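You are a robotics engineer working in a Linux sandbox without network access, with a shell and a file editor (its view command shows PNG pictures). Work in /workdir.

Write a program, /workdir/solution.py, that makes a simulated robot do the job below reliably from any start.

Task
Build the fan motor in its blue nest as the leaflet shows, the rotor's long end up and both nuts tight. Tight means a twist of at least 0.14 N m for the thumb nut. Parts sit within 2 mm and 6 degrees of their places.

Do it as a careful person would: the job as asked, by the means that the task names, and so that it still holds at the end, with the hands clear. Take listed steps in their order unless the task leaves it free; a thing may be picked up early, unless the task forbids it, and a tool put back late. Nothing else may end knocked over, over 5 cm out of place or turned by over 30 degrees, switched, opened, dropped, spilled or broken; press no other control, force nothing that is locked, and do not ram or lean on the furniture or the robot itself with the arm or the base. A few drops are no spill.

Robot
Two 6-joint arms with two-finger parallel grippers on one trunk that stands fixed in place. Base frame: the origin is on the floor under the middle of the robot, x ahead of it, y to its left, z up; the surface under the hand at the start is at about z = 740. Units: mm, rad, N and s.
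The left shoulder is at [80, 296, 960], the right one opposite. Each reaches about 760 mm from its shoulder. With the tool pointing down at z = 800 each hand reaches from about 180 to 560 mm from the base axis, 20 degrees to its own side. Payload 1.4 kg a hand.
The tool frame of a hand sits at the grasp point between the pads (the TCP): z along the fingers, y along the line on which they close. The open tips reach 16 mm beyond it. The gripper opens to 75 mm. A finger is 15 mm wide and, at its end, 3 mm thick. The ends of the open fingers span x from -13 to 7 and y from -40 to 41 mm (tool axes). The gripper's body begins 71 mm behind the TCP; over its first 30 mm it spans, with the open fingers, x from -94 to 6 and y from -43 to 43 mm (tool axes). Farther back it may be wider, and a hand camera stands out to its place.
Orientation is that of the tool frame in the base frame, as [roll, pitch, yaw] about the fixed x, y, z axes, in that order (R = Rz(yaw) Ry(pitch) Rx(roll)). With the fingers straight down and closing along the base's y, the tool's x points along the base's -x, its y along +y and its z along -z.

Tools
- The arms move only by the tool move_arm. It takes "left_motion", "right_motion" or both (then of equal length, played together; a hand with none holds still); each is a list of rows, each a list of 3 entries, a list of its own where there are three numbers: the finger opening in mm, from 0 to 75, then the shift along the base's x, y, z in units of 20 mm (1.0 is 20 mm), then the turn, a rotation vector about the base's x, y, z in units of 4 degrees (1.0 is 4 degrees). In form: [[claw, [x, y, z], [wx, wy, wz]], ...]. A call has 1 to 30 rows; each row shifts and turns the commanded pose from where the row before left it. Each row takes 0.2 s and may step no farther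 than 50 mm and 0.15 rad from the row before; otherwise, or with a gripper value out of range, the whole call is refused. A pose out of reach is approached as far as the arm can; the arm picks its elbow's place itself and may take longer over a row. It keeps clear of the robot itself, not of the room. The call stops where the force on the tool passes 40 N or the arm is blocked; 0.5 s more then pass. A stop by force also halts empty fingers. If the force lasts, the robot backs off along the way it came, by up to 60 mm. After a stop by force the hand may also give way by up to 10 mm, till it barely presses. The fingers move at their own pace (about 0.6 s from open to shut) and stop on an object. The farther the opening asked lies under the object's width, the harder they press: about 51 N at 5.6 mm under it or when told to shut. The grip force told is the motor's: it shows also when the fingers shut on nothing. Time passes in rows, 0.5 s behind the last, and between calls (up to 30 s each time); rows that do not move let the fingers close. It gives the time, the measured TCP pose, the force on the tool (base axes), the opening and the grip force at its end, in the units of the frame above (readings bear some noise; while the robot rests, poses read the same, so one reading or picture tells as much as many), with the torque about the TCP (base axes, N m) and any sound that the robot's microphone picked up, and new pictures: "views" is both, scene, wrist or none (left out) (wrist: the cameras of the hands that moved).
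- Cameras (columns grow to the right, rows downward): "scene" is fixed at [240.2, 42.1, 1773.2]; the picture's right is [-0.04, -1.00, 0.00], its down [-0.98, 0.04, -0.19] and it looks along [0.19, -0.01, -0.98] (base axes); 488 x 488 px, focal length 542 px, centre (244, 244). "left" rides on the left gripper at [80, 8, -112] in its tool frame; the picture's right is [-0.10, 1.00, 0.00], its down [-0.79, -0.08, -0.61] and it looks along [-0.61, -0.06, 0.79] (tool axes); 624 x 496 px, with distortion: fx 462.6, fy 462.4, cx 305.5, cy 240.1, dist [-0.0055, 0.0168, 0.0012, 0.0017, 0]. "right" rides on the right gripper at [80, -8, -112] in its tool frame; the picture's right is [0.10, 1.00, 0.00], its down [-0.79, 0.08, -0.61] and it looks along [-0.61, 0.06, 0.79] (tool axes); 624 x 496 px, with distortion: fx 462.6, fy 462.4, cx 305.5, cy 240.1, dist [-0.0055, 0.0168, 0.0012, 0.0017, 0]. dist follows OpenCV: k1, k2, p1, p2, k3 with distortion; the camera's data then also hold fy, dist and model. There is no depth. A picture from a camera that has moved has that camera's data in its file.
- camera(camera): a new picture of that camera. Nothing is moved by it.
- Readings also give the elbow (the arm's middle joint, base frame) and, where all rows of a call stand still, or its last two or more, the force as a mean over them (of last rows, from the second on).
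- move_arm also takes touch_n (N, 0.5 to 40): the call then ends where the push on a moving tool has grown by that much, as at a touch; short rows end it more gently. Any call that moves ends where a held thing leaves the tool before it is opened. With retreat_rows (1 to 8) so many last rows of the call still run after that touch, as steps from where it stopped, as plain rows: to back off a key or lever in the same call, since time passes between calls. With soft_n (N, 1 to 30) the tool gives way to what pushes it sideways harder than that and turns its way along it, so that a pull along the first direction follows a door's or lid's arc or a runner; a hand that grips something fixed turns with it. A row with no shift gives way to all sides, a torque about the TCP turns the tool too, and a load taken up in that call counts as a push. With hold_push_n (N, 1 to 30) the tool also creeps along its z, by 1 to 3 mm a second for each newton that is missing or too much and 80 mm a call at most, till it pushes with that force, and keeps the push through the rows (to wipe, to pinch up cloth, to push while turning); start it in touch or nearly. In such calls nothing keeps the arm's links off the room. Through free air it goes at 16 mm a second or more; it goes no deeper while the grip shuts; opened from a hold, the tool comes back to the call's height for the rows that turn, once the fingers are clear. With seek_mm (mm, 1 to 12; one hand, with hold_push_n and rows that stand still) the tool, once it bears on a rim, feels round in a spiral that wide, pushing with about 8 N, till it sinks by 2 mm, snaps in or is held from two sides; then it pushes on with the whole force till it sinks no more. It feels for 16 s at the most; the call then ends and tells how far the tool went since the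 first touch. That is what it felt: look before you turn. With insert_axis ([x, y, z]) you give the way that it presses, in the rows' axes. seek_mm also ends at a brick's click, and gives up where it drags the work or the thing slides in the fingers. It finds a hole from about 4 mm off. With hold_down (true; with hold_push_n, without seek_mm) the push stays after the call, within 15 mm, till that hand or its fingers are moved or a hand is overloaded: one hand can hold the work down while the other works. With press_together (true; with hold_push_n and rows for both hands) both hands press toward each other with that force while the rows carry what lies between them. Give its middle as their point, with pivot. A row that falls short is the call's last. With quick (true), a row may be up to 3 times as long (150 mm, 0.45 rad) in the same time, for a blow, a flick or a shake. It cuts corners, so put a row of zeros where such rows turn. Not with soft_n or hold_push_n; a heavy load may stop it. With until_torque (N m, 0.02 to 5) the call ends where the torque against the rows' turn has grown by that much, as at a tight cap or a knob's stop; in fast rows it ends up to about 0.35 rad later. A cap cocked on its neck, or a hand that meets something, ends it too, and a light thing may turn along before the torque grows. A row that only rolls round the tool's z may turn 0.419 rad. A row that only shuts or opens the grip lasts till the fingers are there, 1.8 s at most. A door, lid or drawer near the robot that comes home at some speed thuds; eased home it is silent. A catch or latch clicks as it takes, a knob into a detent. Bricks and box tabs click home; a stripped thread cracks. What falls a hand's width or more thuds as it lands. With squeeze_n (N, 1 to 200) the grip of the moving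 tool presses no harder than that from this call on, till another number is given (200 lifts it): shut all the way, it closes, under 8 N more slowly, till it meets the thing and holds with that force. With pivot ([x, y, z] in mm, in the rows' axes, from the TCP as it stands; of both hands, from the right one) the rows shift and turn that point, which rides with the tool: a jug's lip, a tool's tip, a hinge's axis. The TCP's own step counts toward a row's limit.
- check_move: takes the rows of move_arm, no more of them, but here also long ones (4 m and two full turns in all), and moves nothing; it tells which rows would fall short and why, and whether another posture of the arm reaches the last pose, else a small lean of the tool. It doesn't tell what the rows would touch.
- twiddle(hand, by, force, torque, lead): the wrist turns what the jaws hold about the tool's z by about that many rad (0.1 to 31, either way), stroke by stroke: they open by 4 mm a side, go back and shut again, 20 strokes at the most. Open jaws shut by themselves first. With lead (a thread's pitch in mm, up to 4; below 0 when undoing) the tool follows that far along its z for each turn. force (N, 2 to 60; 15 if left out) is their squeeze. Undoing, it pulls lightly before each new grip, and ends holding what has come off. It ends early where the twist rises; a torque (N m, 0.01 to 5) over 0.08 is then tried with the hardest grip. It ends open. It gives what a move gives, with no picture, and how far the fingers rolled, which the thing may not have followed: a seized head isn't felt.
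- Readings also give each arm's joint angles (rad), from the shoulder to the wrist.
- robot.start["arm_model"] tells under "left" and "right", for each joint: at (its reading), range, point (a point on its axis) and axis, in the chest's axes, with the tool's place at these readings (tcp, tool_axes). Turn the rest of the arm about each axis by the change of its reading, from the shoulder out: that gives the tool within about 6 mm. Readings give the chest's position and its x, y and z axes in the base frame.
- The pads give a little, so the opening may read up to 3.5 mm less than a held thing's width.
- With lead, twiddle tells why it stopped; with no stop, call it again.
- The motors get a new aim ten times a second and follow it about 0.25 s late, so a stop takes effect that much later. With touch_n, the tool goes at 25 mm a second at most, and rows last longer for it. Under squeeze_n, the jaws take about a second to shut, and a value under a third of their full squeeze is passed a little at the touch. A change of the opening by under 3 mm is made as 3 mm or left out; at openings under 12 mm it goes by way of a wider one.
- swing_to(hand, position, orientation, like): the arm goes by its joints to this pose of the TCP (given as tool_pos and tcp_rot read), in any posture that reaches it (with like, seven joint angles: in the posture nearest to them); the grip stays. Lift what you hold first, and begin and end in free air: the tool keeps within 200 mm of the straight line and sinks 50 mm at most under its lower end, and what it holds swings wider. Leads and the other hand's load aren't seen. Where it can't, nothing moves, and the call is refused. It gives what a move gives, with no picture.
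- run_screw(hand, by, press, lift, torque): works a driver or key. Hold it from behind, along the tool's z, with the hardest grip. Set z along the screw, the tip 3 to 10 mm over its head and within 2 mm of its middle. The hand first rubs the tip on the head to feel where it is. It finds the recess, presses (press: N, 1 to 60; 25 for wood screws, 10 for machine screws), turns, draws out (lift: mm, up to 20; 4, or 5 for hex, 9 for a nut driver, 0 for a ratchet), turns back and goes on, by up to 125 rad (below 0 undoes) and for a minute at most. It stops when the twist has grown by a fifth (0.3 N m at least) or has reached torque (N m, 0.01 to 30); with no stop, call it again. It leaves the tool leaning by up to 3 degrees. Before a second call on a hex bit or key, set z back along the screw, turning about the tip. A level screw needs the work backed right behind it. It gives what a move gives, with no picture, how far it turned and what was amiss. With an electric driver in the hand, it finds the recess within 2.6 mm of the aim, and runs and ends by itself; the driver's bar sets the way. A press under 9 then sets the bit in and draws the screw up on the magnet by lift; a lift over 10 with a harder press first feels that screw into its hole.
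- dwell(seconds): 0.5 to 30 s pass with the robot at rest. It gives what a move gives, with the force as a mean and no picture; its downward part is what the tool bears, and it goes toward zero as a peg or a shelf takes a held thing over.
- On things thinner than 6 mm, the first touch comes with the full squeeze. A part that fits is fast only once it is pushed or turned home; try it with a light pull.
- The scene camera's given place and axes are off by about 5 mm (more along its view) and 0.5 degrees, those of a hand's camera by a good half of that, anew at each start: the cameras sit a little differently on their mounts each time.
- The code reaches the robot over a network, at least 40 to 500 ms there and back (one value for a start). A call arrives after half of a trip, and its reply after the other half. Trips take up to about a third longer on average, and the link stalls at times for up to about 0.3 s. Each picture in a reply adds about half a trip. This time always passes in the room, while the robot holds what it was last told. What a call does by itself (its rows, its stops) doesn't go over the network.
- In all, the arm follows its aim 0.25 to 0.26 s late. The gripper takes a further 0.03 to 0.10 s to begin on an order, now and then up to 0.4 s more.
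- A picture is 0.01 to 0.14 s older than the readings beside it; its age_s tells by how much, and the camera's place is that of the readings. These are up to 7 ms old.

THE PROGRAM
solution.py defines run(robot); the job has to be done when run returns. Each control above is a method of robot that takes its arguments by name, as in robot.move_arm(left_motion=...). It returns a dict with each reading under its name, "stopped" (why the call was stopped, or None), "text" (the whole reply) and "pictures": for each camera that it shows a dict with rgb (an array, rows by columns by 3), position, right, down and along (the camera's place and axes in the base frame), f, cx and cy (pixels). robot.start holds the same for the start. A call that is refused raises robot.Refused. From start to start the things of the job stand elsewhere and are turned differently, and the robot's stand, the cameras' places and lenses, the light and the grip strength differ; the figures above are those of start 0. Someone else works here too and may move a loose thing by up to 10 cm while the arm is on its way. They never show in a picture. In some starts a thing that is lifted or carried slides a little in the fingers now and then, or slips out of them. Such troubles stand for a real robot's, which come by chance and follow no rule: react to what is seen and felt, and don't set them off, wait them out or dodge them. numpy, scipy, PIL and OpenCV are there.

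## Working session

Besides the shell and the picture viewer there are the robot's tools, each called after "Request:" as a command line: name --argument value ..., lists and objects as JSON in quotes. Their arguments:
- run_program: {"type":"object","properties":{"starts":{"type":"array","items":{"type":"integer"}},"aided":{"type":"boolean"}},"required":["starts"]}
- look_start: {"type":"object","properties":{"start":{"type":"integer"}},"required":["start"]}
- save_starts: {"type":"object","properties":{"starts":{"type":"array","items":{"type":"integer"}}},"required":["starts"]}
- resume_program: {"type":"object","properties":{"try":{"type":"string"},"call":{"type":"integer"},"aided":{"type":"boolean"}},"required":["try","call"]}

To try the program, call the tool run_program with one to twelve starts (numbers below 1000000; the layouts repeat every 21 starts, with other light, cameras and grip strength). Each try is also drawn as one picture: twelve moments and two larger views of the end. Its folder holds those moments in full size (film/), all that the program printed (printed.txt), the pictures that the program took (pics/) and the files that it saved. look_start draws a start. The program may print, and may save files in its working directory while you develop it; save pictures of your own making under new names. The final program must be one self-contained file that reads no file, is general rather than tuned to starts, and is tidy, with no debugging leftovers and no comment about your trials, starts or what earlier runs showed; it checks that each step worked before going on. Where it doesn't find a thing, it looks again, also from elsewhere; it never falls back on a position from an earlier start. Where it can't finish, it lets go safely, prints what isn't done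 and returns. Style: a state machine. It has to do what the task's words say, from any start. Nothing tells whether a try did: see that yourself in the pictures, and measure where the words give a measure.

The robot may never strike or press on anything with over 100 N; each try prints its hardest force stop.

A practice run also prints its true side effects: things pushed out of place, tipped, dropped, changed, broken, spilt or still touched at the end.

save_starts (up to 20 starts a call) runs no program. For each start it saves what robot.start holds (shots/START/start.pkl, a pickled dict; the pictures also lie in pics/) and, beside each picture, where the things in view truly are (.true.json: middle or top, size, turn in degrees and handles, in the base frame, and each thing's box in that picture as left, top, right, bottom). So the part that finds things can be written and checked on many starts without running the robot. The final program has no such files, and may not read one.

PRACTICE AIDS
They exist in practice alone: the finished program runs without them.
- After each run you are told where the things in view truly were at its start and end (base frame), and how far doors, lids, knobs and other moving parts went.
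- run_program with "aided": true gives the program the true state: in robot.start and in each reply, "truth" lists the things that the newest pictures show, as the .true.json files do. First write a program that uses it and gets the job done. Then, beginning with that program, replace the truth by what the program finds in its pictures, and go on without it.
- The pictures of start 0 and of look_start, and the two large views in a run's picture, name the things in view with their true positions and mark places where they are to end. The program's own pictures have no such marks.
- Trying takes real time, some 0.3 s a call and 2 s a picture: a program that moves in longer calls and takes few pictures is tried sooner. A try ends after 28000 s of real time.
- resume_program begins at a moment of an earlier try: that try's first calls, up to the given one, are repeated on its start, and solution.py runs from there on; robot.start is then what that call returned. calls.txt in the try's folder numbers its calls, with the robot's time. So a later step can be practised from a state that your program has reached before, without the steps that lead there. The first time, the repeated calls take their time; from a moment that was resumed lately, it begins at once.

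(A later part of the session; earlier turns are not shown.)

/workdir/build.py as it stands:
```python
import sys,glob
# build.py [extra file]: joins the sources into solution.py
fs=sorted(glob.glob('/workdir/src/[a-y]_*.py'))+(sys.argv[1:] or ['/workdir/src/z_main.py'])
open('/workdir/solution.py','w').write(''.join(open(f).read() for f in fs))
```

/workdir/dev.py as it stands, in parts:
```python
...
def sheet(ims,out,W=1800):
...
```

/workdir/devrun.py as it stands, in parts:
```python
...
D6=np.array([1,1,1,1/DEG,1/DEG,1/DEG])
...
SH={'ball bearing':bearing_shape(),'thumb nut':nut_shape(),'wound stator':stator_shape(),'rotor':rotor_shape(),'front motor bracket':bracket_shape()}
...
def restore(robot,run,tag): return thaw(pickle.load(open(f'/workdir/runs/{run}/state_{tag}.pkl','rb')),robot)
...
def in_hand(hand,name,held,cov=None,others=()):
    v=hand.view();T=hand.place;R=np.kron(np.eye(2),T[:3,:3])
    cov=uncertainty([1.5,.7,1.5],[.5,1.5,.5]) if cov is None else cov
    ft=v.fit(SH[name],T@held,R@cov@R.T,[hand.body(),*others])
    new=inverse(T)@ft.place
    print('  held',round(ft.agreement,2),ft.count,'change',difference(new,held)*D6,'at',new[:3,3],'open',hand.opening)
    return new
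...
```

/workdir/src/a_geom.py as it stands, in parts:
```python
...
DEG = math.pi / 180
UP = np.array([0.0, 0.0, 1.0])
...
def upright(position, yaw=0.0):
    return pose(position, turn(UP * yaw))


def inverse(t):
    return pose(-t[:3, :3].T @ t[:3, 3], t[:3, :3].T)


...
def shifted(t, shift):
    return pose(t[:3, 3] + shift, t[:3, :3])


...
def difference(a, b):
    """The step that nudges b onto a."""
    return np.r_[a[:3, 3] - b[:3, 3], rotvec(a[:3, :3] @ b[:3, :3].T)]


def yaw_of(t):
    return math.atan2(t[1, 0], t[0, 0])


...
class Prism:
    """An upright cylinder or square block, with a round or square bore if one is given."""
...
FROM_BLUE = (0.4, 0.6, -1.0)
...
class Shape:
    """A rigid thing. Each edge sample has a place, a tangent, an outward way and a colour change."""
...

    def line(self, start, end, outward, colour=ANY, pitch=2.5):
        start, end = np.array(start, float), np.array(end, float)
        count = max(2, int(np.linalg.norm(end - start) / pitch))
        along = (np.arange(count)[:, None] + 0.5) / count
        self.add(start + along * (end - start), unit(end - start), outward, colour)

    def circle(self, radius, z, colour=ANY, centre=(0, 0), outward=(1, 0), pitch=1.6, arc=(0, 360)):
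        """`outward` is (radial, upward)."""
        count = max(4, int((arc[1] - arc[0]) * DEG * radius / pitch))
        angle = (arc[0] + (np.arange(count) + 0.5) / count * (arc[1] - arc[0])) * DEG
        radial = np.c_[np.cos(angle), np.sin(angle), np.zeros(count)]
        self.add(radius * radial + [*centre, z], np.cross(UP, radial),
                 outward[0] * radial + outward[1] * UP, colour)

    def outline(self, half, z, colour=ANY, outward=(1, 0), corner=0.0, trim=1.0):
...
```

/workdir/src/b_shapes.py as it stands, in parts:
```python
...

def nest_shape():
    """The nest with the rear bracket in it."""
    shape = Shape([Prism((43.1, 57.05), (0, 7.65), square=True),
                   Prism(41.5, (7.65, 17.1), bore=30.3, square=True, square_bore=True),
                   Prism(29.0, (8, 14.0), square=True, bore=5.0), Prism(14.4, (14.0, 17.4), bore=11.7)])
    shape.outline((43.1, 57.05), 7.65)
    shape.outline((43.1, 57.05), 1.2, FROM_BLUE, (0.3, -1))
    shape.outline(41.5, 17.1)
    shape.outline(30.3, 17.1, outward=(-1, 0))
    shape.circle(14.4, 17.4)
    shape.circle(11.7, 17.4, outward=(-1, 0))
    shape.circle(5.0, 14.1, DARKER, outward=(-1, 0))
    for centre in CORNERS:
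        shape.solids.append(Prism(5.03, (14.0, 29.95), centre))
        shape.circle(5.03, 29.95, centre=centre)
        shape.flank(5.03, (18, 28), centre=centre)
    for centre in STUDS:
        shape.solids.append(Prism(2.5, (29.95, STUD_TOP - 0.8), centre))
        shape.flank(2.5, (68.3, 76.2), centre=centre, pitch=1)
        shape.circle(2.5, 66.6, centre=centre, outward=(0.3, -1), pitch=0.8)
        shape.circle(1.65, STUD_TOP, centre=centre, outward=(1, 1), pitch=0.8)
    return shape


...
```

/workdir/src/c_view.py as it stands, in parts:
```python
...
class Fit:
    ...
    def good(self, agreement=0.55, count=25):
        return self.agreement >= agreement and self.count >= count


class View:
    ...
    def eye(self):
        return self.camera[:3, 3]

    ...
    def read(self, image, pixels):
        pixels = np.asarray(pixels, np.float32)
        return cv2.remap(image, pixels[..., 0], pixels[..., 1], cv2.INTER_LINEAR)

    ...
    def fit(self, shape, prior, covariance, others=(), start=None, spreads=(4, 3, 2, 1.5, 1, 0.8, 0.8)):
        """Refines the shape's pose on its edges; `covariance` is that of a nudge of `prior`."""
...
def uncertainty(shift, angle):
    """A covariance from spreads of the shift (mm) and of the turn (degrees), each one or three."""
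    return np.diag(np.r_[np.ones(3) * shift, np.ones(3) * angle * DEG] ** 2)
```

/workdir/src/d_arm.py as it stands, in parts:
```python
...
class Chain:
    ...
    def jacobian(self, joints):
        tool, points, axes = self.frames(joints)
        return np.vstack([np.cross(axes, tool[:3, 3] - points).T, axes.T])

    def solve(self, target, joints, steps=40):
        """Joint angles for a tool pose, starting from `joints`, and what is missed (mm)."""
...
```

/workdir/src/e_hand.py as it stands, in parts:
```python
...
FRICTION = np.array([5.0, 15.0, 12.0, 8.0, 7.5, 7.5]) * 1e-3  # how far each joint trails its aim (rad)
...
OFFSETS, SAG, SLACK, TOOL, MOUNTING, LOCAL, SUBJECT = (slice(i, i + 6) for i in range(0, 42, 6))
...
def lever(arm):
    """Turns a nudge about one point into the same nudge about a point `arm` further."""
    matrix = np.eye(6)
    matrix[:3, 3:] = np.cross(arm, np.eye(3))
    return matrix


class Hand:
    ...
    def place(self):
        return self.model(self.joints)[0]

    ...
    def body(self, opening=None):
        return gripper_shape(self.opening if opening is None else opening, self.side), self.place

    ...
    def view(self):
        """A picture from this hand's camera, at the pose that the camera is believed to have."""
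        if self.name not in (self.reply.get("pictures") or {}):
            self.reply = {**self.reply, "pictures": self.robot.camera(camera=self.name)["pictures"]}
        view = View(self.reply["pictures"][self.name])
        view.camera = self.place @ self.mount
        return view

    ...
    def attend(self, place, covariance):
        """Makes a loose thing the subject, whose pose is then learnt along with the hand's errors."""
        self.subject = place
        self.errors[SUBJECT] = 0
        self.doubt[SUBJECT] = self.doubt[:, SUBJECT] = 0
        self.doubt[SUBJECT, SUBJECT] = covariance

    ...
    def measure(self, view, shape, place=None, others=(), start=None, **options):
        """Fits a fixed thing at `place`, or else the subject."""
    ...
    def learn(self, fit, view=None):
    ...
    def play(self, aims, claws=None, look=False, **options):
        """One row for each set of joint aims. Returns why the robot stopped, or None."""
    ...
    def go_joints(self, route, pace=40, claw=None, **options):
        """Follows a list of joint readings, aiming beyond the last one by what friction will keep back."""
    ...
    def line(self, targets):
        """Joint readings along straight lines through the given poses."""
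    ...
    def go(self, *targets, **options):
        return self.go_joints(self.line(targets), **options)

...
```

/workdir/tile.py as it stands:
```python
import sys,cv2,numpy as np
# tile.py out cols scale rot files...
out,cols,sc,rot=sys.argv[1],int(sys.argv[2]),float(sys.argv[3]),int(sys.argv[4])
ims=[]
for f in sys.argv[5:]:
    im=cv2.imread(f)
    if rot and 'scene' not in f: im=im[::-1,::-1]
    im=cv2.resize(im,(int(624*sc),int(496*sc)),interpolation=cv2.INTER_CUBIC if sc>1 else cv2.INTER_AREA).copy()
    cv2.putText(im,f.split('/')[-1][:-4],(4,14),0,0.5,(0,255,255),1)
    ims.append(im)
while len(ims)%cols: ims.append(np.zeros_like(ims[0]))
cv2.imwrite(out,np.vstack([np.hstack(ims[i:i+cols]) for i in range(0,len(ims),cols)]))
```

View /workdir/tmp/t.png

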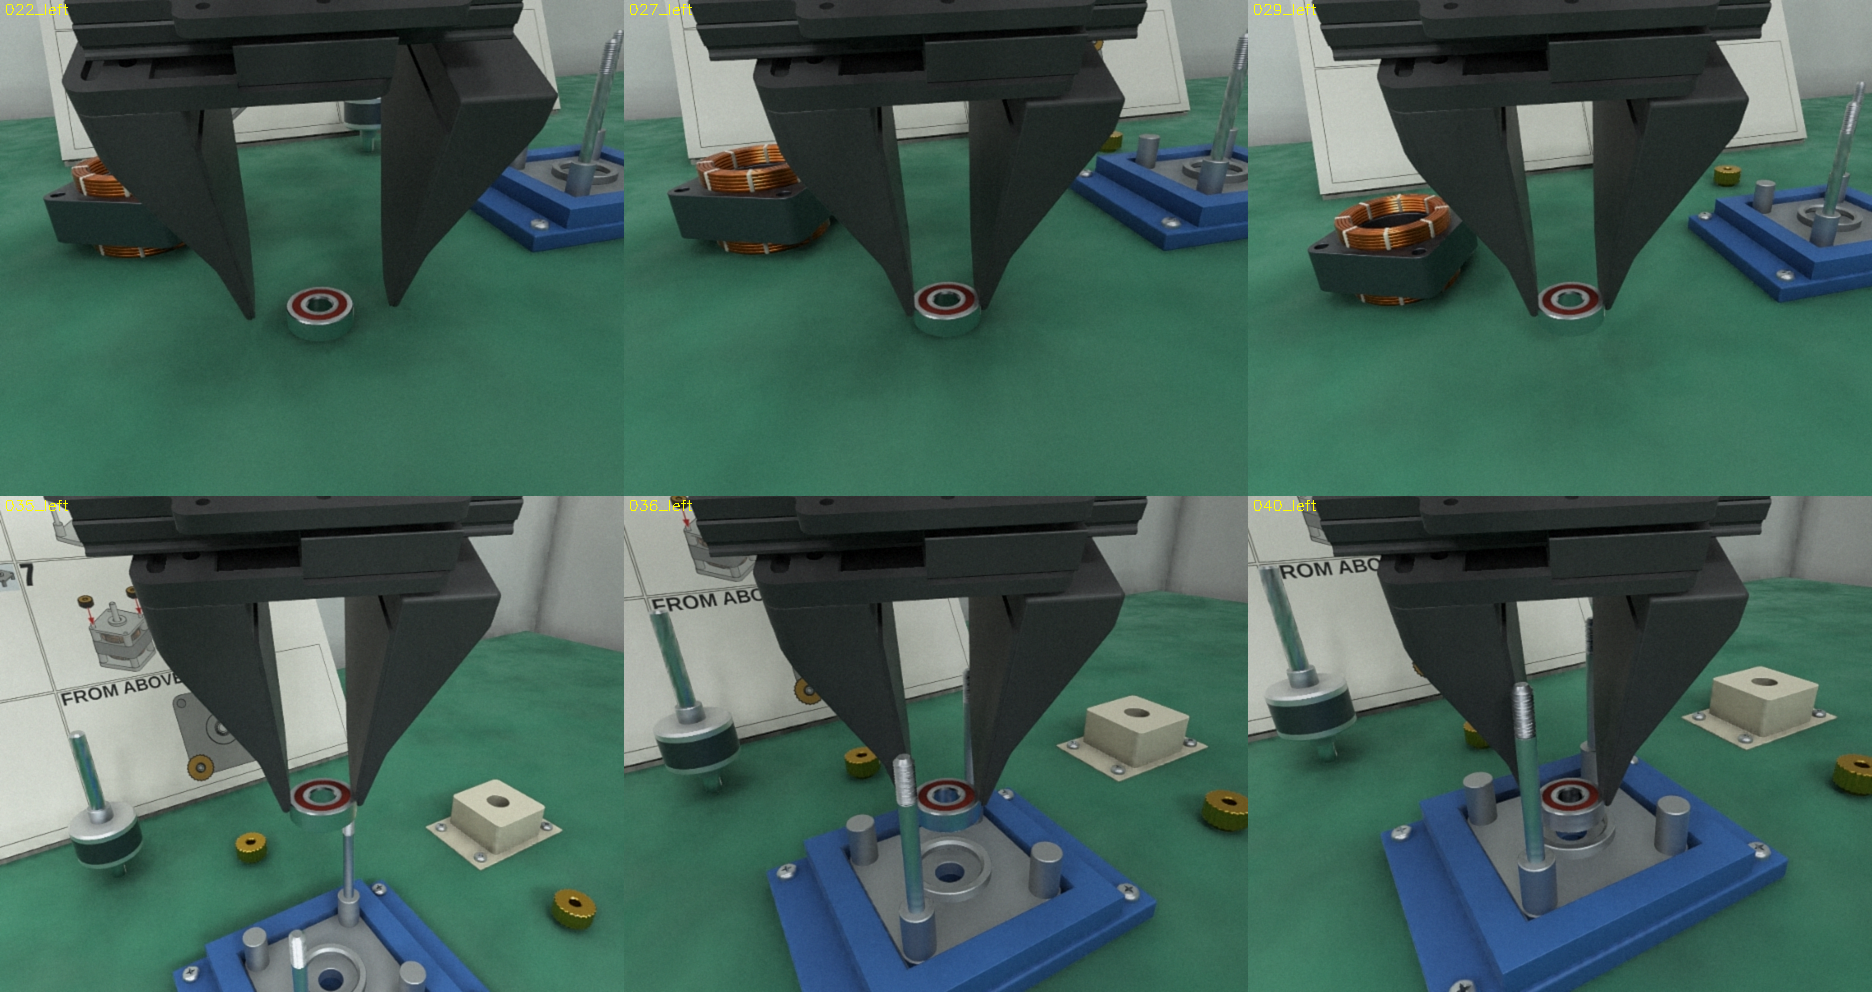

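```bash
cd /workdir && cat >> devrun.py <<'E'
def resume(robot,run,tag):
    st=restore(robot,run,tag)
    for h in st[:2]: h.reply=robot.start
    return st
def lever_of(hand,p): return lever(p-hand.place[:3,3])@hand.chain.jacobian(hand.joints)
def trim(hand,held,goal,N,name,others=(),tol=.3,tries=8,quiet=False):
    for k in range(tries):
        v=hand.view();ft=hand.measure(v,nest_shape(),N,others=[(SH[name],hand.place@held),*others])
        if ft.good(): hand.learn(ft,v)
        part=hand.place@held;J=lever_of(hand,part[:3,3]);slide=J[:3,1]/J[2,1]
        err=difference(goal,part);e=err[:3]-slide*err[2]
        if not quiet: print('   trim',round(ft.agreement,2),e[:2],err[2:]*D6[2:])
        Jw=(J[:3,3:5]-np.outer(slide,J[2,3:5]))[:2]
        dq=np.linalg.solve(Jw,e[:2]);act=np.abs(dq)*np.linalg.norm(Jw,axis=0)>tol
        if not act.any(): return k
        q=hand.joints.copy();q[3:5]+=dq*act;hand.go_joints([q],look=True)
    return -1
E
cat > exp5.py <<'E'
def main(robot):
    L,R,tr,N,held,goal=resume(robot,'009_start0','b1');name='ball bearing'
    for off in [(0,0),(.6,0),(1.2,0),(0,.7),(0,1.3),(-.7,0),(-1.3,0),(0,-1),(0,0)]:
        g=shifted(goal,[*off,3.4]);n=trim(L,held,g,N,name,quiet=True)
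        p0=(L.place@held)[:3,3]-goal[:3,3];q0=L.joints
        J=lever_of(L,(L.place@held)[:3,3]);q=L.joints.copy();q[1]+=(-p0[2]-3)/J[2,1]
        L.free=False;L.go_joints([q],pace=2,look=True);L.free=True
        v=L.view();ft=L.measure(v,nest_shape(),N,others=[(SH[name],L.place@held)]);L.learn(ft,v)
        print(off,n,'from',p0,'to',difference(L.place@held,goal)*D6,'dq',(L.joints-q0)*1e3,L.reply['left_ft_force'])
        held=in_hand(L,name,held)
        L.go(shifted(goal,UP*9)@inverse(held),pace=10,look=True)
E
python build.py devrun.py exp5.py
```

```text
(no output)
```

Request:
resume_program --try "009_start0" --call 31 --aided true

```text
start 0: the program ran to its end; ended at 163 s after 68 calls; force stops 0; side effects: mo bearing b is still touched; mo rear is still touched; picture: runs/010_start0/film.png
truly, at the start (base frame, mm): ball bearing middle [375.0, 290.0, 743.0], turned 59.0 degrees; ball bearing middle [471.0, 242.0, 743.0], turned 153.0 degrees; wound stator middle [564.0, 305.0, 758.0], turned -24.0 degrees; rotor middle [667.0, 159.0, 786.0], turned -28.0 degrees; front motor bracket middle [454.0, -231.0, 752.0], turned 71.0 degrees; thumb nut middle [640.0, 85.0, 746.0], turned -143.0 degrees; thumb nut middle [513.0, -36.0, 746.0], turned 20.0 degrees; rear motor bracket middle [535.0, 90.0, 783.0], turned -90.0 degrees
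truly, at the end (base frame, mm): ball bearing middle [534.0, 91.0, 762.0], turned 138.0 degrees; wound stator middle [564.0, 305.0, 758.0], turned -24.0 degrees; rotor middle [667.0, 159.0, 786.0], turned -28.0 degrees; front motor bracket middle [454.0, -231.0, 752.0], turned 71.0 degrees; thumb nut middle [640.0, 85.0, 746.0], turned -143.0 degrees; thumb nut middle [513.0, -36.0, 746.0], turned 20.0 degrees; rear motor bracket middle [534.0, 91.0, 784.0], turned -90.0 degrees; motor leaflet middle [810.0, 169.0, 873.0], turned -88.0 degrees
(0, 0) 4 from [ 1.72 -0.91  7.82] to [-1.86  0.7   3.84  0.24  0.6   0.  ] dq [ 1.19  7.26  3.64  5.78 -0.46 -0.1 ] [-3.6, 1.7, 3.1]
  held 0.86 146 change [ 0.16  0.02 -0.23 -0.02  0.13  0.01] at [ 6.46  0.04 18.98] open 20.4
(0.6, 0) 2 from [ 1.28 -0.31  5.39] to [ 1.84 -0.39  3.89 -0.19 -0.42 -0.23] dq [-0.28  5.63 -0.47 -3.53 -0.35 -0.41] [-3.1, 1.5, 2.6]
  held 0.9 146 change [-0.2  -0.05  0.25 -0.05 -0.4   0.03] at [ 6.26 -0.01 19.24] open 20.4
(1.2, 0) -1 from [ 4.24 -1.67  9.52] to [ 0.96 -0.26  2.81  0.02  0.12 -0.18] dq [-0.79 16.07 -3.05  7.14 -0.03 -0.23] [-4.4, 1.8, 3.6]
  held 0.91 146 change [ 0.01  0.02 -0.   -0.02 -0.07  0.01] at [ 6.27  0.   19.23] open 20.4
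(0, 0.7) -1 from [-0.36  0.51  3.2 ] to [-0.08  0.38  3.    0.46  0.44 -0.01] dq [ 0.48  4.35 -2.7   0.57 -1.49  0.2 ] [-3.7, 0.9, 2.0]
  held 0.89 148 change [ 0.46  0.1  -0.67 -0.08  0.28  0.04] at [ 6.73  0.1  18.56] open 20.4
(0, 1.3) -1 from [0.15 0.86 4.92] to [-0.02  0.79  3.77  0.7   0.2   0.28] dq [ 0.86  3.44  1.2  -3.32 -1.86 -0.41] [-1.9, 0.1, 2.6]
  held 0.9 148 change [ 0.14  0.01 -0.21 -0.05  0.14  0.02] at [ 6.88  0.11 18.35] open 20.4
(-0.7, 0) -1 from [-0.69  0.45  4.73] to [-0.16  0.35  3.7   0.28 -0.06 -0.18] dq [-1.21  4.45  0.45 -2.51  0.74 -0.42] [-2.4, 0.7, 1.5]
  held 0.91 148 change [ 0.15  0.02 -0.23 -0.01  0.14  0.  ] at [ 7.02  0.13 18.12] open 20.4
(-1.3, 0) 3 from [ 2.04 -1.79 12.97] to [-0.25 -0.9   4.05 -0.28  0.13 -0.52] dq [-1.44 20.18  1.41 -4.89 -1.16  0.18] [-4.2, 2.3, 2.3]
  held 0.88 147 change [-0.3  -0.04  0.44  0.03 -0.25 -0.02] at [ 6.72  0.09 18.57] open 20.4
(0, -1) -1 from [ 3.16 -2.25  7.42] to [ 0.56 -0.77  3.24 -0.42 -0.02 -0.22] dq [1.13 8.56 3.54 2.48 1.47 0.36] [-3.2, 1.1, 2.0]
  held 0.9 147 change [-0.23 -0.03  0.27  0.03 -0.57 -0.01] at [ 6.49  0.07 18.84] open 20.4
(0, 0) 1 from [ 2.43 -1.13 10.51] to [ 0.23 -0.19  2.97 -0.22  0.13  0.15] dq [-1.03 16.23  3.43 -4.38  0.03 -1.47] [-2.1, 0.9, 2.6]
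  held 0.91 148 change [ 0.37  0.04 -0.51  0.05  0.24 -0.02] at [ 6.86  0.11 18.33] open 20.4
```

```bash
cd /workdir && cat > exp6.py <<'E'
def main(robot):
    L,R,tr,N,held,goal=resume(robot,'009_start0','b1');name='ball bearing'
    L.go(shifted(L.place,UP*80));q0=L.aim.copy();rng=np.random.default_rng(0);np.set_printoptions(precision=1)
    for j in (3,4,1,2):
        F=FRICTION[j];E=np.eye(6)[j]
        for tag,prof in (('ramp',[-3,-3,-2,-1,0,0]),('step',[-3,-3,0,0]),('dith',[-3,3,-2.5,2.2,-1.9,1.6,-1.4,1.2,-1,.8,0])):
            for s in (1,-1):
                es=[]
                for k in range(5):
                    q=q0+E*rng.uniform(-.01,.01);L.play([q+E*s*F*a for a in prof]);es.append((L.joints-q)[j]*1e3)
                print(j,tag,s,np.array(es))
        q=L.aim.copy();es=[]
        for k in range(12):
            q=q-E*F/5;L.play([q]);es.append((L.joints-q)[j]*1e3)
        print(j,'creep',np.array(es))
E
python build.py devrun.py exp6.py
```

```text
(no output)
```

Request:
resume_program --try "009_start0" --call 31 --aided true

```text
start 0: the program ran to its end; ended at 340 s after 169 calls; force stops 0; side effects: mo bearing b is still touched; picture: runs/011_start0/film.png
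truly, at the start (base frame, mm): ball bearing middle [375.0, 290.0, 743.0], turned 59.0 degrees; ball bearing middle [471.0, 242.0, 743.0], turned 153.0 degrees; wound stator middle [564.0, 305.0, 758.0], turned -24.0 degrees; rotor middle [667.0, 159.0, 786.0], turned -28.0 degrees; front motor bracket middle [454.0, -231.0, 752.0], turned 71.0 degrees; thumb nut middle [640.0, 85.0, 746.0], turned -143.0 degrees; thumb nut middle [513.0, -36.0, 746.0], turned 20.0 degrees; rear motor bracket middle [535.0, 90.0, 783.0], turned -90.0 degrees
truly, at the end (base frame, mm): ball bearing middle [545.0, 87.0, 866.0], turned 139.0 degrees; wound stator middle [564.0, 305.0, 758.0], turned -24.0 degrees; rotor middle [667.0, 159.0, 786.0], turned -28.0 degrees; front motor bracket middle [454.0, -231.0, 752.0], turned 71.0 degrees; thumb nut middle [640.0, 85.0, 746.0], turned -143.0 degrees; thumb nut middle [513.0, -36.0, 746.0], turned 20.0 degrees; rear motor bracket middle [535.0, 90.0, 783.0], turned -90.0 degrees; motor leaflet middle [810.0, 169.0, 873.0], turned -88.0 degrees
3 ramp 1 [-7.2 -8.7  7.3  1.8 -7.2]
3 ramp -1 [18.2 12.6  4.9 13.8  4.3]
3 step 1 [-0.4  2.3 -1.8 -0.1 -5.5]
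3 step -1 [17.1 10.7 10.1 16.7 11.2]
3 dith 1 [8.  8.4 1.9 4.8 7.8]
3 dith -1 [-1.4  7.9  6.9  9.7 13.8]
3 creep [15.4 17.  18.6  5.5  7.2  9.  10.6 12.2 13.8 15.4 -1.5  0.5]
4 ramp 1 [ -6.2  -8.9  -2.1  -6.9 -11.8]
4 ramp -1 [4.8 2.6 6.3 5.8 7.4]
4 step 1 [ -7.5  -7.5 -10.2  -5.1  -7. ]
4 step -1 [0.5 5.8 3.2 7.4 5. ]
4 dith 1 [ 0.4  2.3 -1.8 -0.2 -0.7]
4 dith -1 [-2.2 -1.1 -1.1  1.1  0.7]
4 creep [ 2.2  3.7  5.2  6.6  8.1  9.7  4.2  5.7  7.4  8.9 10.4 -1.9]
1 ramp 1 [-11.1 -13.  -14.2  -8.7  -7.1]
1 ramp -1 [28.  19.5 14.9 25.2 28.9]
1 step 1 [-23.1 -10.3 -10.6 -14.9  -8.5]
1 step -1 [21.2 24.  25.2 21.3 26.4]
1 dith 1 [4.3 6.6 8.6 6.5 0.5]
1 dith -1 [5.6 2.3 4.3 4.4 8. ]
1 creep [10.6 13.6 13.8 17.  20.2 23.1 18.9 21.3 17.8 20.  22.4 24.2]
2 ramp 1 [-10.2   2.9  -7.   -7.1 -13.7]
2 ramp -1 [13.8 13.9  3.1  7.6  9.4]
2 step 1 [ -2.1  -6.5  -3.8 -12.   -1.7]
2 step -1 [ 4.4  1.9 12.9 13.1 12.9]
2 dith 1 [ 1.4 -0.4  4.2  8.9  5.5]
2 dith -1 [ -4.   -8.3  -1.4 -10.5  -7.2]
2 creep [-4.  -5.4 -1.8  0.8  2.8  3.5 -1.1  0.2  1.5  4.9  0.8  3.3]
```

```bash
cd /workdir && cat > exp6.py <<'E'
def main(robot):
    L,R,tr,N,held,goal=resume(robot,'009_start0','b1');name='ball bearing'
    L.go(shifted(L.place,UP*80));q0=L.joints.copy();rng=np.random.default_rng(0);out=[]
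    droop=np.array([0,5,0,5,0,0])*1e-3
    for act,n in (([3,4,5],70),([0,1],40),([2],30)):
        m=np.zeros(6);m[act]=1
        for k in range(n):
            q=L.joints.copy();s=np.where(np.abs(q-q0)>.01,-np.sign(q-q0),rng.choice([-1,1],6))
            st=s*m*(FRICTION*.8+rng.uniform(0,1,6)*np.array([10,20,20,26,26,26])*1e-3)
            L.play([q-droop,q-droop+st,q-droop+st]);out.append((m,q,st,L.joints-q))
    pickle.dump(out,open('steps.pkl','wb'))
E
python build.py devrun.py exp6.py
```

```text
(no output)
```

Request:
resume_program --try "009_start0" --call 31 --aided true

```text
start 0: the program ran to its end; ended at 230 s after 141 calls; force stops 0; side effects: mo bearing b is still touched; picture: runs/012_start0/film.png
truly, at the start (base frame, mm): ball bearing middle [375.0, 290.0, 743.0], turned 59.0 degrees; ball bearing middle [471.0, 242.0, 743.0], turned 153.0 degrees; wound stator middle [564.0, 305.0, 758.0], turned -24.0 degrees; rotor middle [667.0, 159.0, 786.0], turned -28.0 degrees; front motor bracket middle [454.0, -231.0, 752.0], turned 71.0 degrees; thumb nut middle [640.0, 85.0, 746.0], turned -143.0 degrees; thumb nut middle [513.0, -36.0, 746.0], turned 20.0 degrees; rear motor bracket middle [535.0, 90.0, 783.0], turned -90.0 degrees
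truly, at the end (base frame, mm): ball bearing middle [552.0, 75.0, 847.0], turned 139.0 degrees; wound stator middle [564.0, 305.0, 758.0], turned -24.0 degrees; rotor middle [667.0, 159.0, 786.0], turned -28.0 degrees; front motor bracket middle [454.0, -231.0, 752.0], turned 71.0 degrees; thumb nut middle [640.0, 85.0, 746.0], turned -143.0 degrees; thumb nut middle [513.0, -36.0, 746.0], turned 20.0 degrees; rear motor bracket middle [535.0, 90.0, 783.0], turned -90.0 degrees; motor leaflet middle [810.0, 169.0, 873.0], turned -88.0 degrees
```

```bash
cd /workdir && cat > plot.py <<'E'
import numpy as np,cv2
def scatter(xs,ys,title='',size=420,lim=None,cols=None,line=False):
    im=np.full((size,size,3),255,np.uint8);xs=np.asarray(xs,float);ys=np.asarray(ys,float)
    x0,x1,y0,y1=lim or (xs.min(),xs.max()+1e-9,ys.min(),ys.max()+1e-9)
    f=lambda x,y:(int(30+(x-x0)/(x1-x0)*(size-40)),int(size-20-(y-y0)/(y1-y0)*(size-40)))
    for lo,hi,ax in((x0,x1,0),(y0,y1,1)):
        st=10**np.floor(np.log10((hi-lo)/2));st=st*(1 if (hi-lo)/st<10 else 2)
        for t in np.arange(np.ceil(lo/st)*st,hi,st):
            a,b=(f(t,y0),f(t,y1)) if ax==0 else (f(x0,t),f(x1,t));cv2.line(im,a,b,(225,)*3);cv2.putText(im,'%g'%round(t,4),(a[0]-8,size-5) if ax==0 else (0,a[1]+3),0,.35,(0,0,0))
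    for i,(x,y) in enumerate(zip(xs,ys)):
        cv2.circle(im,f(x,y),2,(200,0,0) if cols is None else cols[i],-1)
        if line and i: cv2.line(im,f(xs[i-1],ys[i-1]),f(x,y),(200,120,120))
    cv2.putText(im,title,(35,14),0,.45,(0,0,0));return im
E
python - <<'E'
exec(open('dev.py').read());from plot import *
o=pickle.load(open(sorted(glob.glob('runs/*/steps.pkl'))[-1],'rb'));m,q,st,mv=map(np.array,zip(*o))
ims=[]
for j in range(6):
    a=m[:,j]>0;ims.append(scatter(st[a,j]*1e3,mv[a,j]*1e3,'j%d move vs step'%(j+1)));print(j,'idle movement',mv[~a,j].std()*1e3)
for j in range(6):
    a=(m[:,j]>0)&(np.abs(mv[:,j])>.002);ims.append(scatter((q+mv)[a,j]*1e3,(mv-st)[a,j]*1e3,'j%d e vs q'%(j+1),cols=[(200,0,0) if s>0 else (0,0,200) for s in st[a,j]]))
sheet(ims,'tmp/a.png',W=1700)
E
```

```text
0 idle movement 1.0558117754674607
1 idle movement 0.8487879513090607
2 idle movement 1.4000812608878577
3 idle movement 3.5945907412105447
4 idle movement 1.2469505745559033
5 idle movement 0.6247967601611982
```

View /workdir/tmp/a.png

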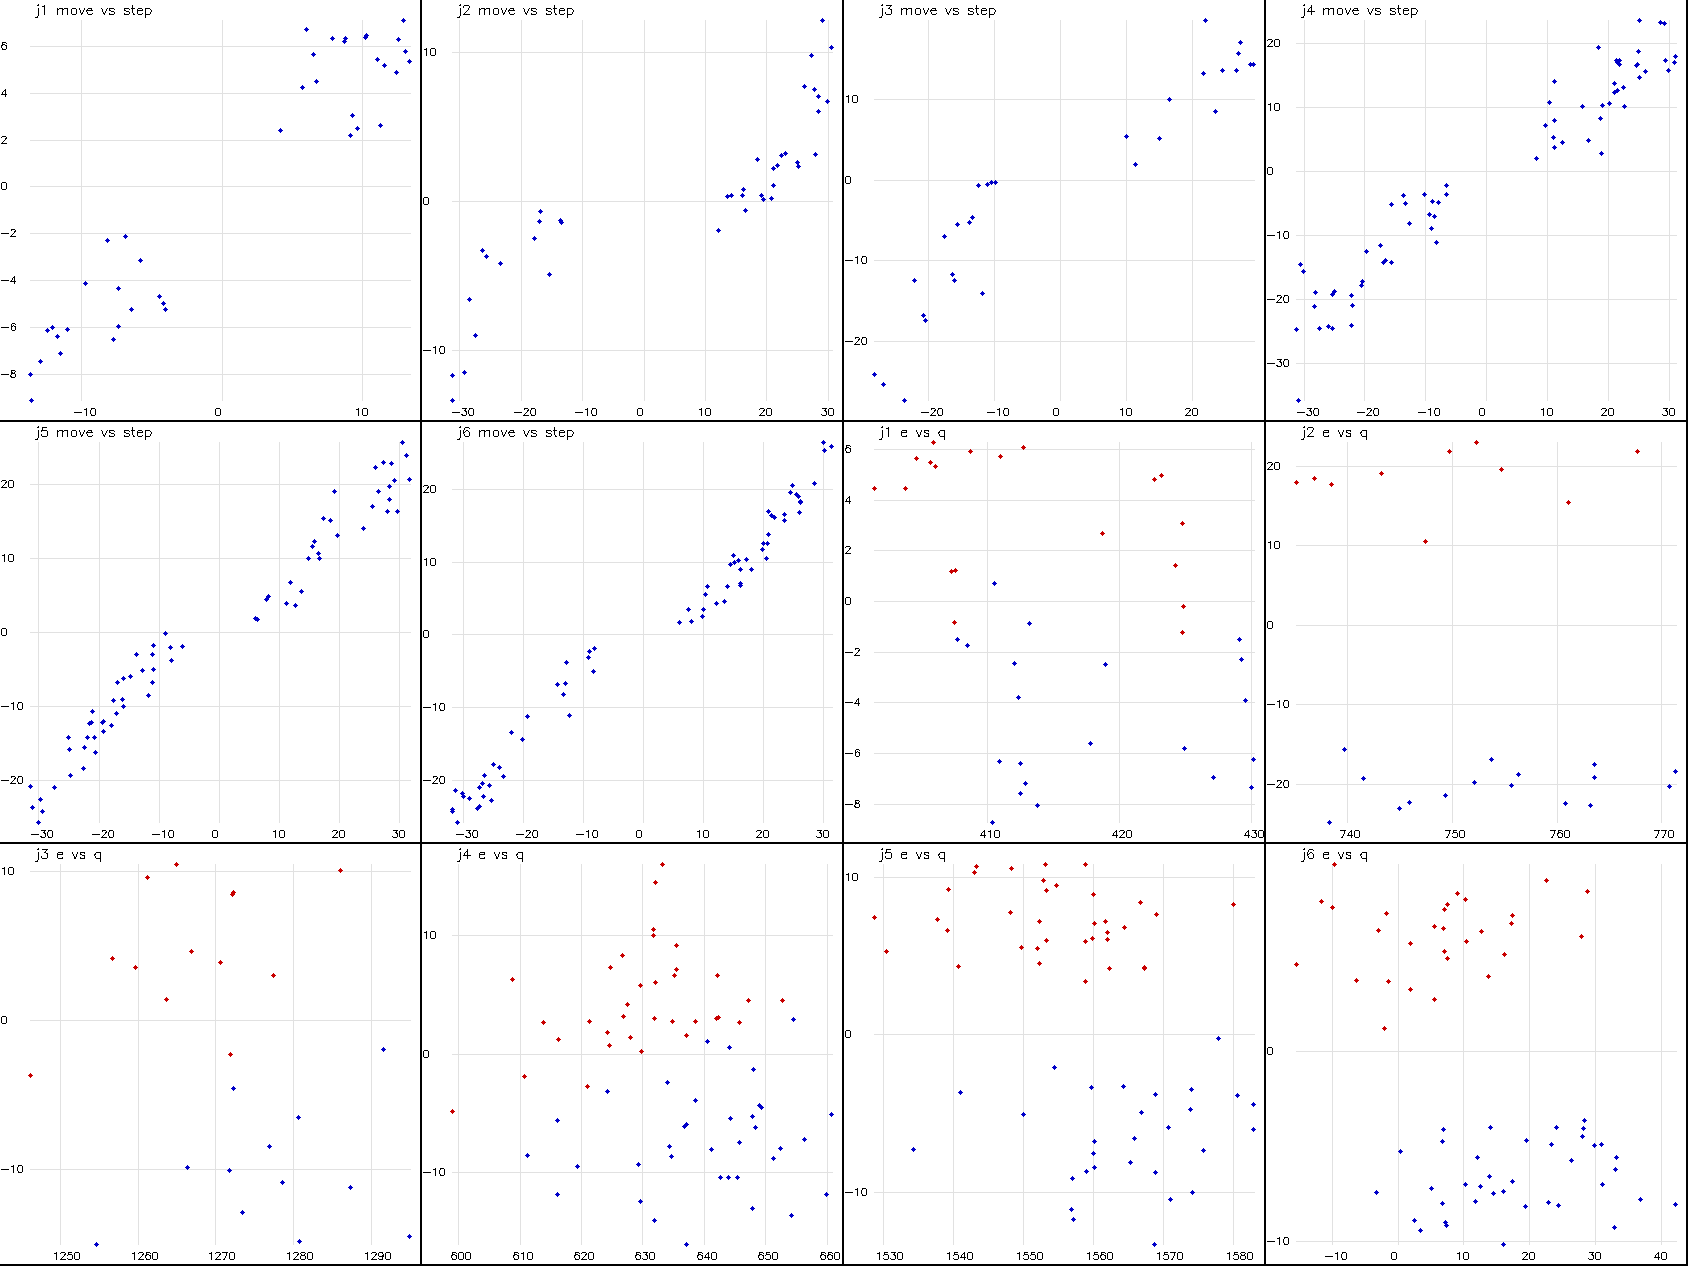

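```bash
cd /workdir && python - <<'E'
s=open('src/b_shapes.py').read()
a=s.index("def nest_shape");b=s.index("    shape.circle(14.4, 17.4)")
s=s[:a]+'''def nest_shape():
    shape = Shape([Prism((43.1, 57.05), (0, 7.65), square=True),
                   Prism(41.5, (7.65, 17.1), bore=30.3, square=True, square_bore=True)])
    shape.outline((43.1, 57.05), 7.65)
    shape.outline((43.1, 57.05), 1.2, FROM_BLUE, (0.3, -1))
    shape.outline(41.5, 17.1)
    shape.outline(30.3, 17.1, outward=(-1, 0))
    return shape


def rear_shape():
    """The rear bracket; its origin is that of the nest in which it lies."""
    shape = Shape([Prism(29.0, (8, 14.0), square=True, bore=5.0), Prism(14.4, (14.0, 17.4), bore=11.7)])
'''+s[b:]
open('src/b_shapes.py','w').write(s)
s=open('src/a_geom.py').read()
s=s.replace('''    def line(self, start''','''    def joined(self, other):
        both = Shape(self.solids + other.solids)
        both.samples = np.vstack([self.samples, other.samples])
        both.flanks = np.vstack([self.flanks, other.flanks])
        return both

    def line(self, start''')
open('src/a_geom.py','w').write(s)
E
cat >> devrun.py <<'E'
NEST=nest_shape();REAR=rear_shape();BOTH=NEST.joined(REAR)
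def attend_stack(hand,N,stack): hand.attend(stack,uncertainty([.7,.7,.15],[.15,.15,1]))
def observe(hand,N,name,held,others=(),target=None,upd=True):
    """nest, then stack, then held part; returns held"""
    v=hand.view();H=[(SH[name],hand.place@held)] if name else []
    f1=hand.measure(v,NEST,N,others=[*H,(REAR,hand.subject if target is None else N),*others])
    if f1.good(): hand.learn(f1,v)
    hand.doubt[SUBJECT,SUBJECT]+=uncertainty([.3,.3,.1],[.1,.1,.3])
    H=[(SH[name],hand.place@held)] if name else []
    f2=hand.measure(v,target or REAR,others=[*H,(NEST,N),*others])
    if f2.good(.5,15): hand.learn(f2,v)
    a=0
    if name and upd:
        T=hand.place;R=np.kron(np.eye(2),T[:3,:3])
        f3=v.fit(SH[name],T@held,R@uncertainty([.3,.1,.3],[.1,.5,.1])@R.T,[hand.body(),(target or REAR,hand.subject),*others],spreads=(3,2,1.5,1,.8))
        if f3.good(): held=inverse(T)@f3.place
        a=f3.agreement
    hand.last=(round(f1.agreement,2),round(f2.agreement,2),round(a,2))
    return held
def turned_to(hand,held,goal,heading):
    T=hand.place;return upright(goal[:3,3],yaw_of(T@held)+heading-math.atan2(T[1,2],T[0,2]))
E
cat > exp5.py <<'E'
def main(robot):
    L,R,tr,N,held,goal=resume(robot,'009_start0','b1');name='ball bearing'
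    attend_stack(L,N,N)
    L.go(shifted(L.place,UP*25));goal=turned_to(L,held,goal,-45*DEG)
    for off in [(2,0),(0,0),(-1.5,1.5),(0,-2)]:
        L.go(shifted(goal,UP*20)@inverse(held),pace=15,look=True);held=observe(L,N,name,held)
        L.go(shifted(goal,[*off,6])@inverse(held),pace=8,look=True);held=observe(L,N,name,held)
        print(off,'from',difference(L.place@held,goal)*D6,L.last)
        t0=L.reply['time_s'];st=L.play([L.aim]*3,look=True,hold_push_n=8,seek_mm=4,insert_axis=[0,0,-1])
        print(st,[l for l in L.reply['text'].split('\n') if not l.startswith(('left_','right_','chest'))])
        held=observe(L,N,name,held)
        print('  to',difference(L.place@held,goal)*D6,L.last,L.reply['left_ft_force'],'stack',difference(L.subject,N)*D6,'e',(L.joints-L.aim)*1e3)
        L.command=L.read;L.aim=L.joints
E
python build.py devrun.py exp5.py
```

```text
(no output)
```

Request:
resume_program --try "009_start0" --call 31 --aided true

```text
start 0: the program ran to its end; ended at 146 s after 13 calls; force stops 0; side effects: mo rear is still touched; mo bearing b is still touched; picture: runs/013_start0/film.png
truly, at the start (base frame, mm): ball bearing middle [375.0, 290.0, 743.0], turned 59.0 degrees; ball bearing middle [471.0, 242.0, 743.0], turned 153.0 degrees; wound stator middle [564.0, 305.0, 758.0], turned -24.0 degrees; rotor middle [667.0, 159.0, 786.0], turned -28.0 degrees; front motor bracket middle [454.0, -231.0, 752.0], turned 71.0 degrees; thumb nut middle [640.0, 85.0, 746.0], turned -143.0 degrees; thumb nut middle [513.0, -36.0, 746.0], turned 20.0 degrees; rear motor bracket middle [535.0, 90.0, 783.0], turned -90.0 degrees
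truly, at the end (base frame, mm): ball bearing middle [375.0, 290.0, 743.0], turned 59.0 degrees; ball bearing middle [535.0, 90.0, 761.0], turned 119.0 degrees; wound stator middle [564.0, 305.0, 758.0], turned -24.0 degrees; rotor middle [667.0, 159.0, 786.0], turned -28.0 degrees; front motor bracket middle [454.0, -231.0, 752.0], turned 71.0 degrees; thumb nut middle [640.0, 85.0, 746.0], turned -143.0 degrees; thumb nut middle [513.0, -36.0, 746.0], turned 20.0 degrees; rear motor bracket middle [535.0, 90.0, 783.0], turned -90.0 degrees; motor leaflet middle [810.0, 169.0, 873.0], turned -88.0 degrees
(2, 0) from [-0.15  0.24  5.17  0.07  0.15 -0.27] (0.95, 0.89, 0.97)
None ['time_s: 84.3', "left joints allow a turn about the tool's z of: [1.745, -2.443]", 'the left tool went since the first touch: [0.3, 0.0, -0.8]']
  to [ 0.3  -0.39 -0.55 -3.8  -3.84 -0.46] (0.32, 0.5, 0.89) [-1.0, -0.3, 10.8] stack [-0.23 -0.33 -0.07  0.03 -0.03  0.12] e [  -7.71  -70.92  149.95 -184.    -28.1     4.12]
(0, 0) from [ 0.91 -0.34  3.21 -0.67 -0.68 -0.3 ] (0.96, 0.9, 0.9)
None ['time_s: 104.8', "left joints allow a turn about the tool's z of: [1.745, -2.443]", 'the left tool went since the first touch: [0.2, 0.2, -0.2]']
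  to [ 1.47 -0.48  2.61 -1.12 -1.31 -0.49] (1.0, 0.89, 0.86) [0.8, -1.4, 11.5] stack [ 0.43  0.27 -0.08  0.01 -0.16  0.04] e [-14.8    0.59  42.13 -42.62 -15.97 -21.7 ]
(-1.5, 1.5) from [-0.25  0.93  3.29 -0.22 -0.59  0.25] (0.97, 0.92, 0.83)
None ['time_s: 125.4', "left joints allow a turn about the tool's z of: [1.745, -2.443]", 'the left tool went since the first touch: [0.4, -0.2, -0.1]']
  to [ 0.47  0.21  2.68 -1.6  -1.82 -1.16] (0.98, 0.87, 0.86) [2.5, -1.7, 12.5] stack [-0.26  0.36 -0.21  0.   -0.2   0.02] e [-12.71  -3.23  73.96 -82.49  -8.04 -18.51]
(0, -2) from [ 0.26  0.45  3.46 -0.43 -0.42  0.44] (0.96, 0.89, 0.87)
None ['time_s: 146.3', "left joints allow a turn about the tool's z of: [1.745, -2.443]", 'the left tool went since the first touch: [0.0, 0.2, -0.1]']
  to [ 0.55  0.14  2.7  -1.42 -0.88  0.14] (0.88, 0.86, 0.88) [-1.7, -2.9, 11.7] stack [-0.28  0.42 -0.16  0.08 -0.15 -0.04] e [-19.32  18.22  63.54 -67.95 -22.48 -14.81]
```

```bash
cd /workdir && P=runs/013_start0/pics; python tile.py tmp/t.png 3 1 1 $(ls $P/*left.png | tail -12 | sed -n '1p;2p;3p;6p;9p;12p'); cat runs/013_start0/calls.txt | tail -14; ls runs/013_start0/film
```

```text
31 60.8 s move_arm
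32 61.8 s move_arm
33 64.4 s move_arm
34 66.2 s move_arm
35 84.3 s move_arm
36 86.1 s move_arm
37 87.6 s move_arm
38 104.8 s move_arm
39 106.5 s move_arm
40 108.3 s move_arm
41 125.4 s move_arm
42 127.2 s move_arm
43 128.5 s move_arm
44 146.3 s move_arm
00_60s.png
01_66s.png
02_66s.png
03_84s.png
04_84s.png
05_105s.png
06_105s.png
07_125s.png
08_125s.png
09_146s.png
10_146s.png
11_146s.png
```

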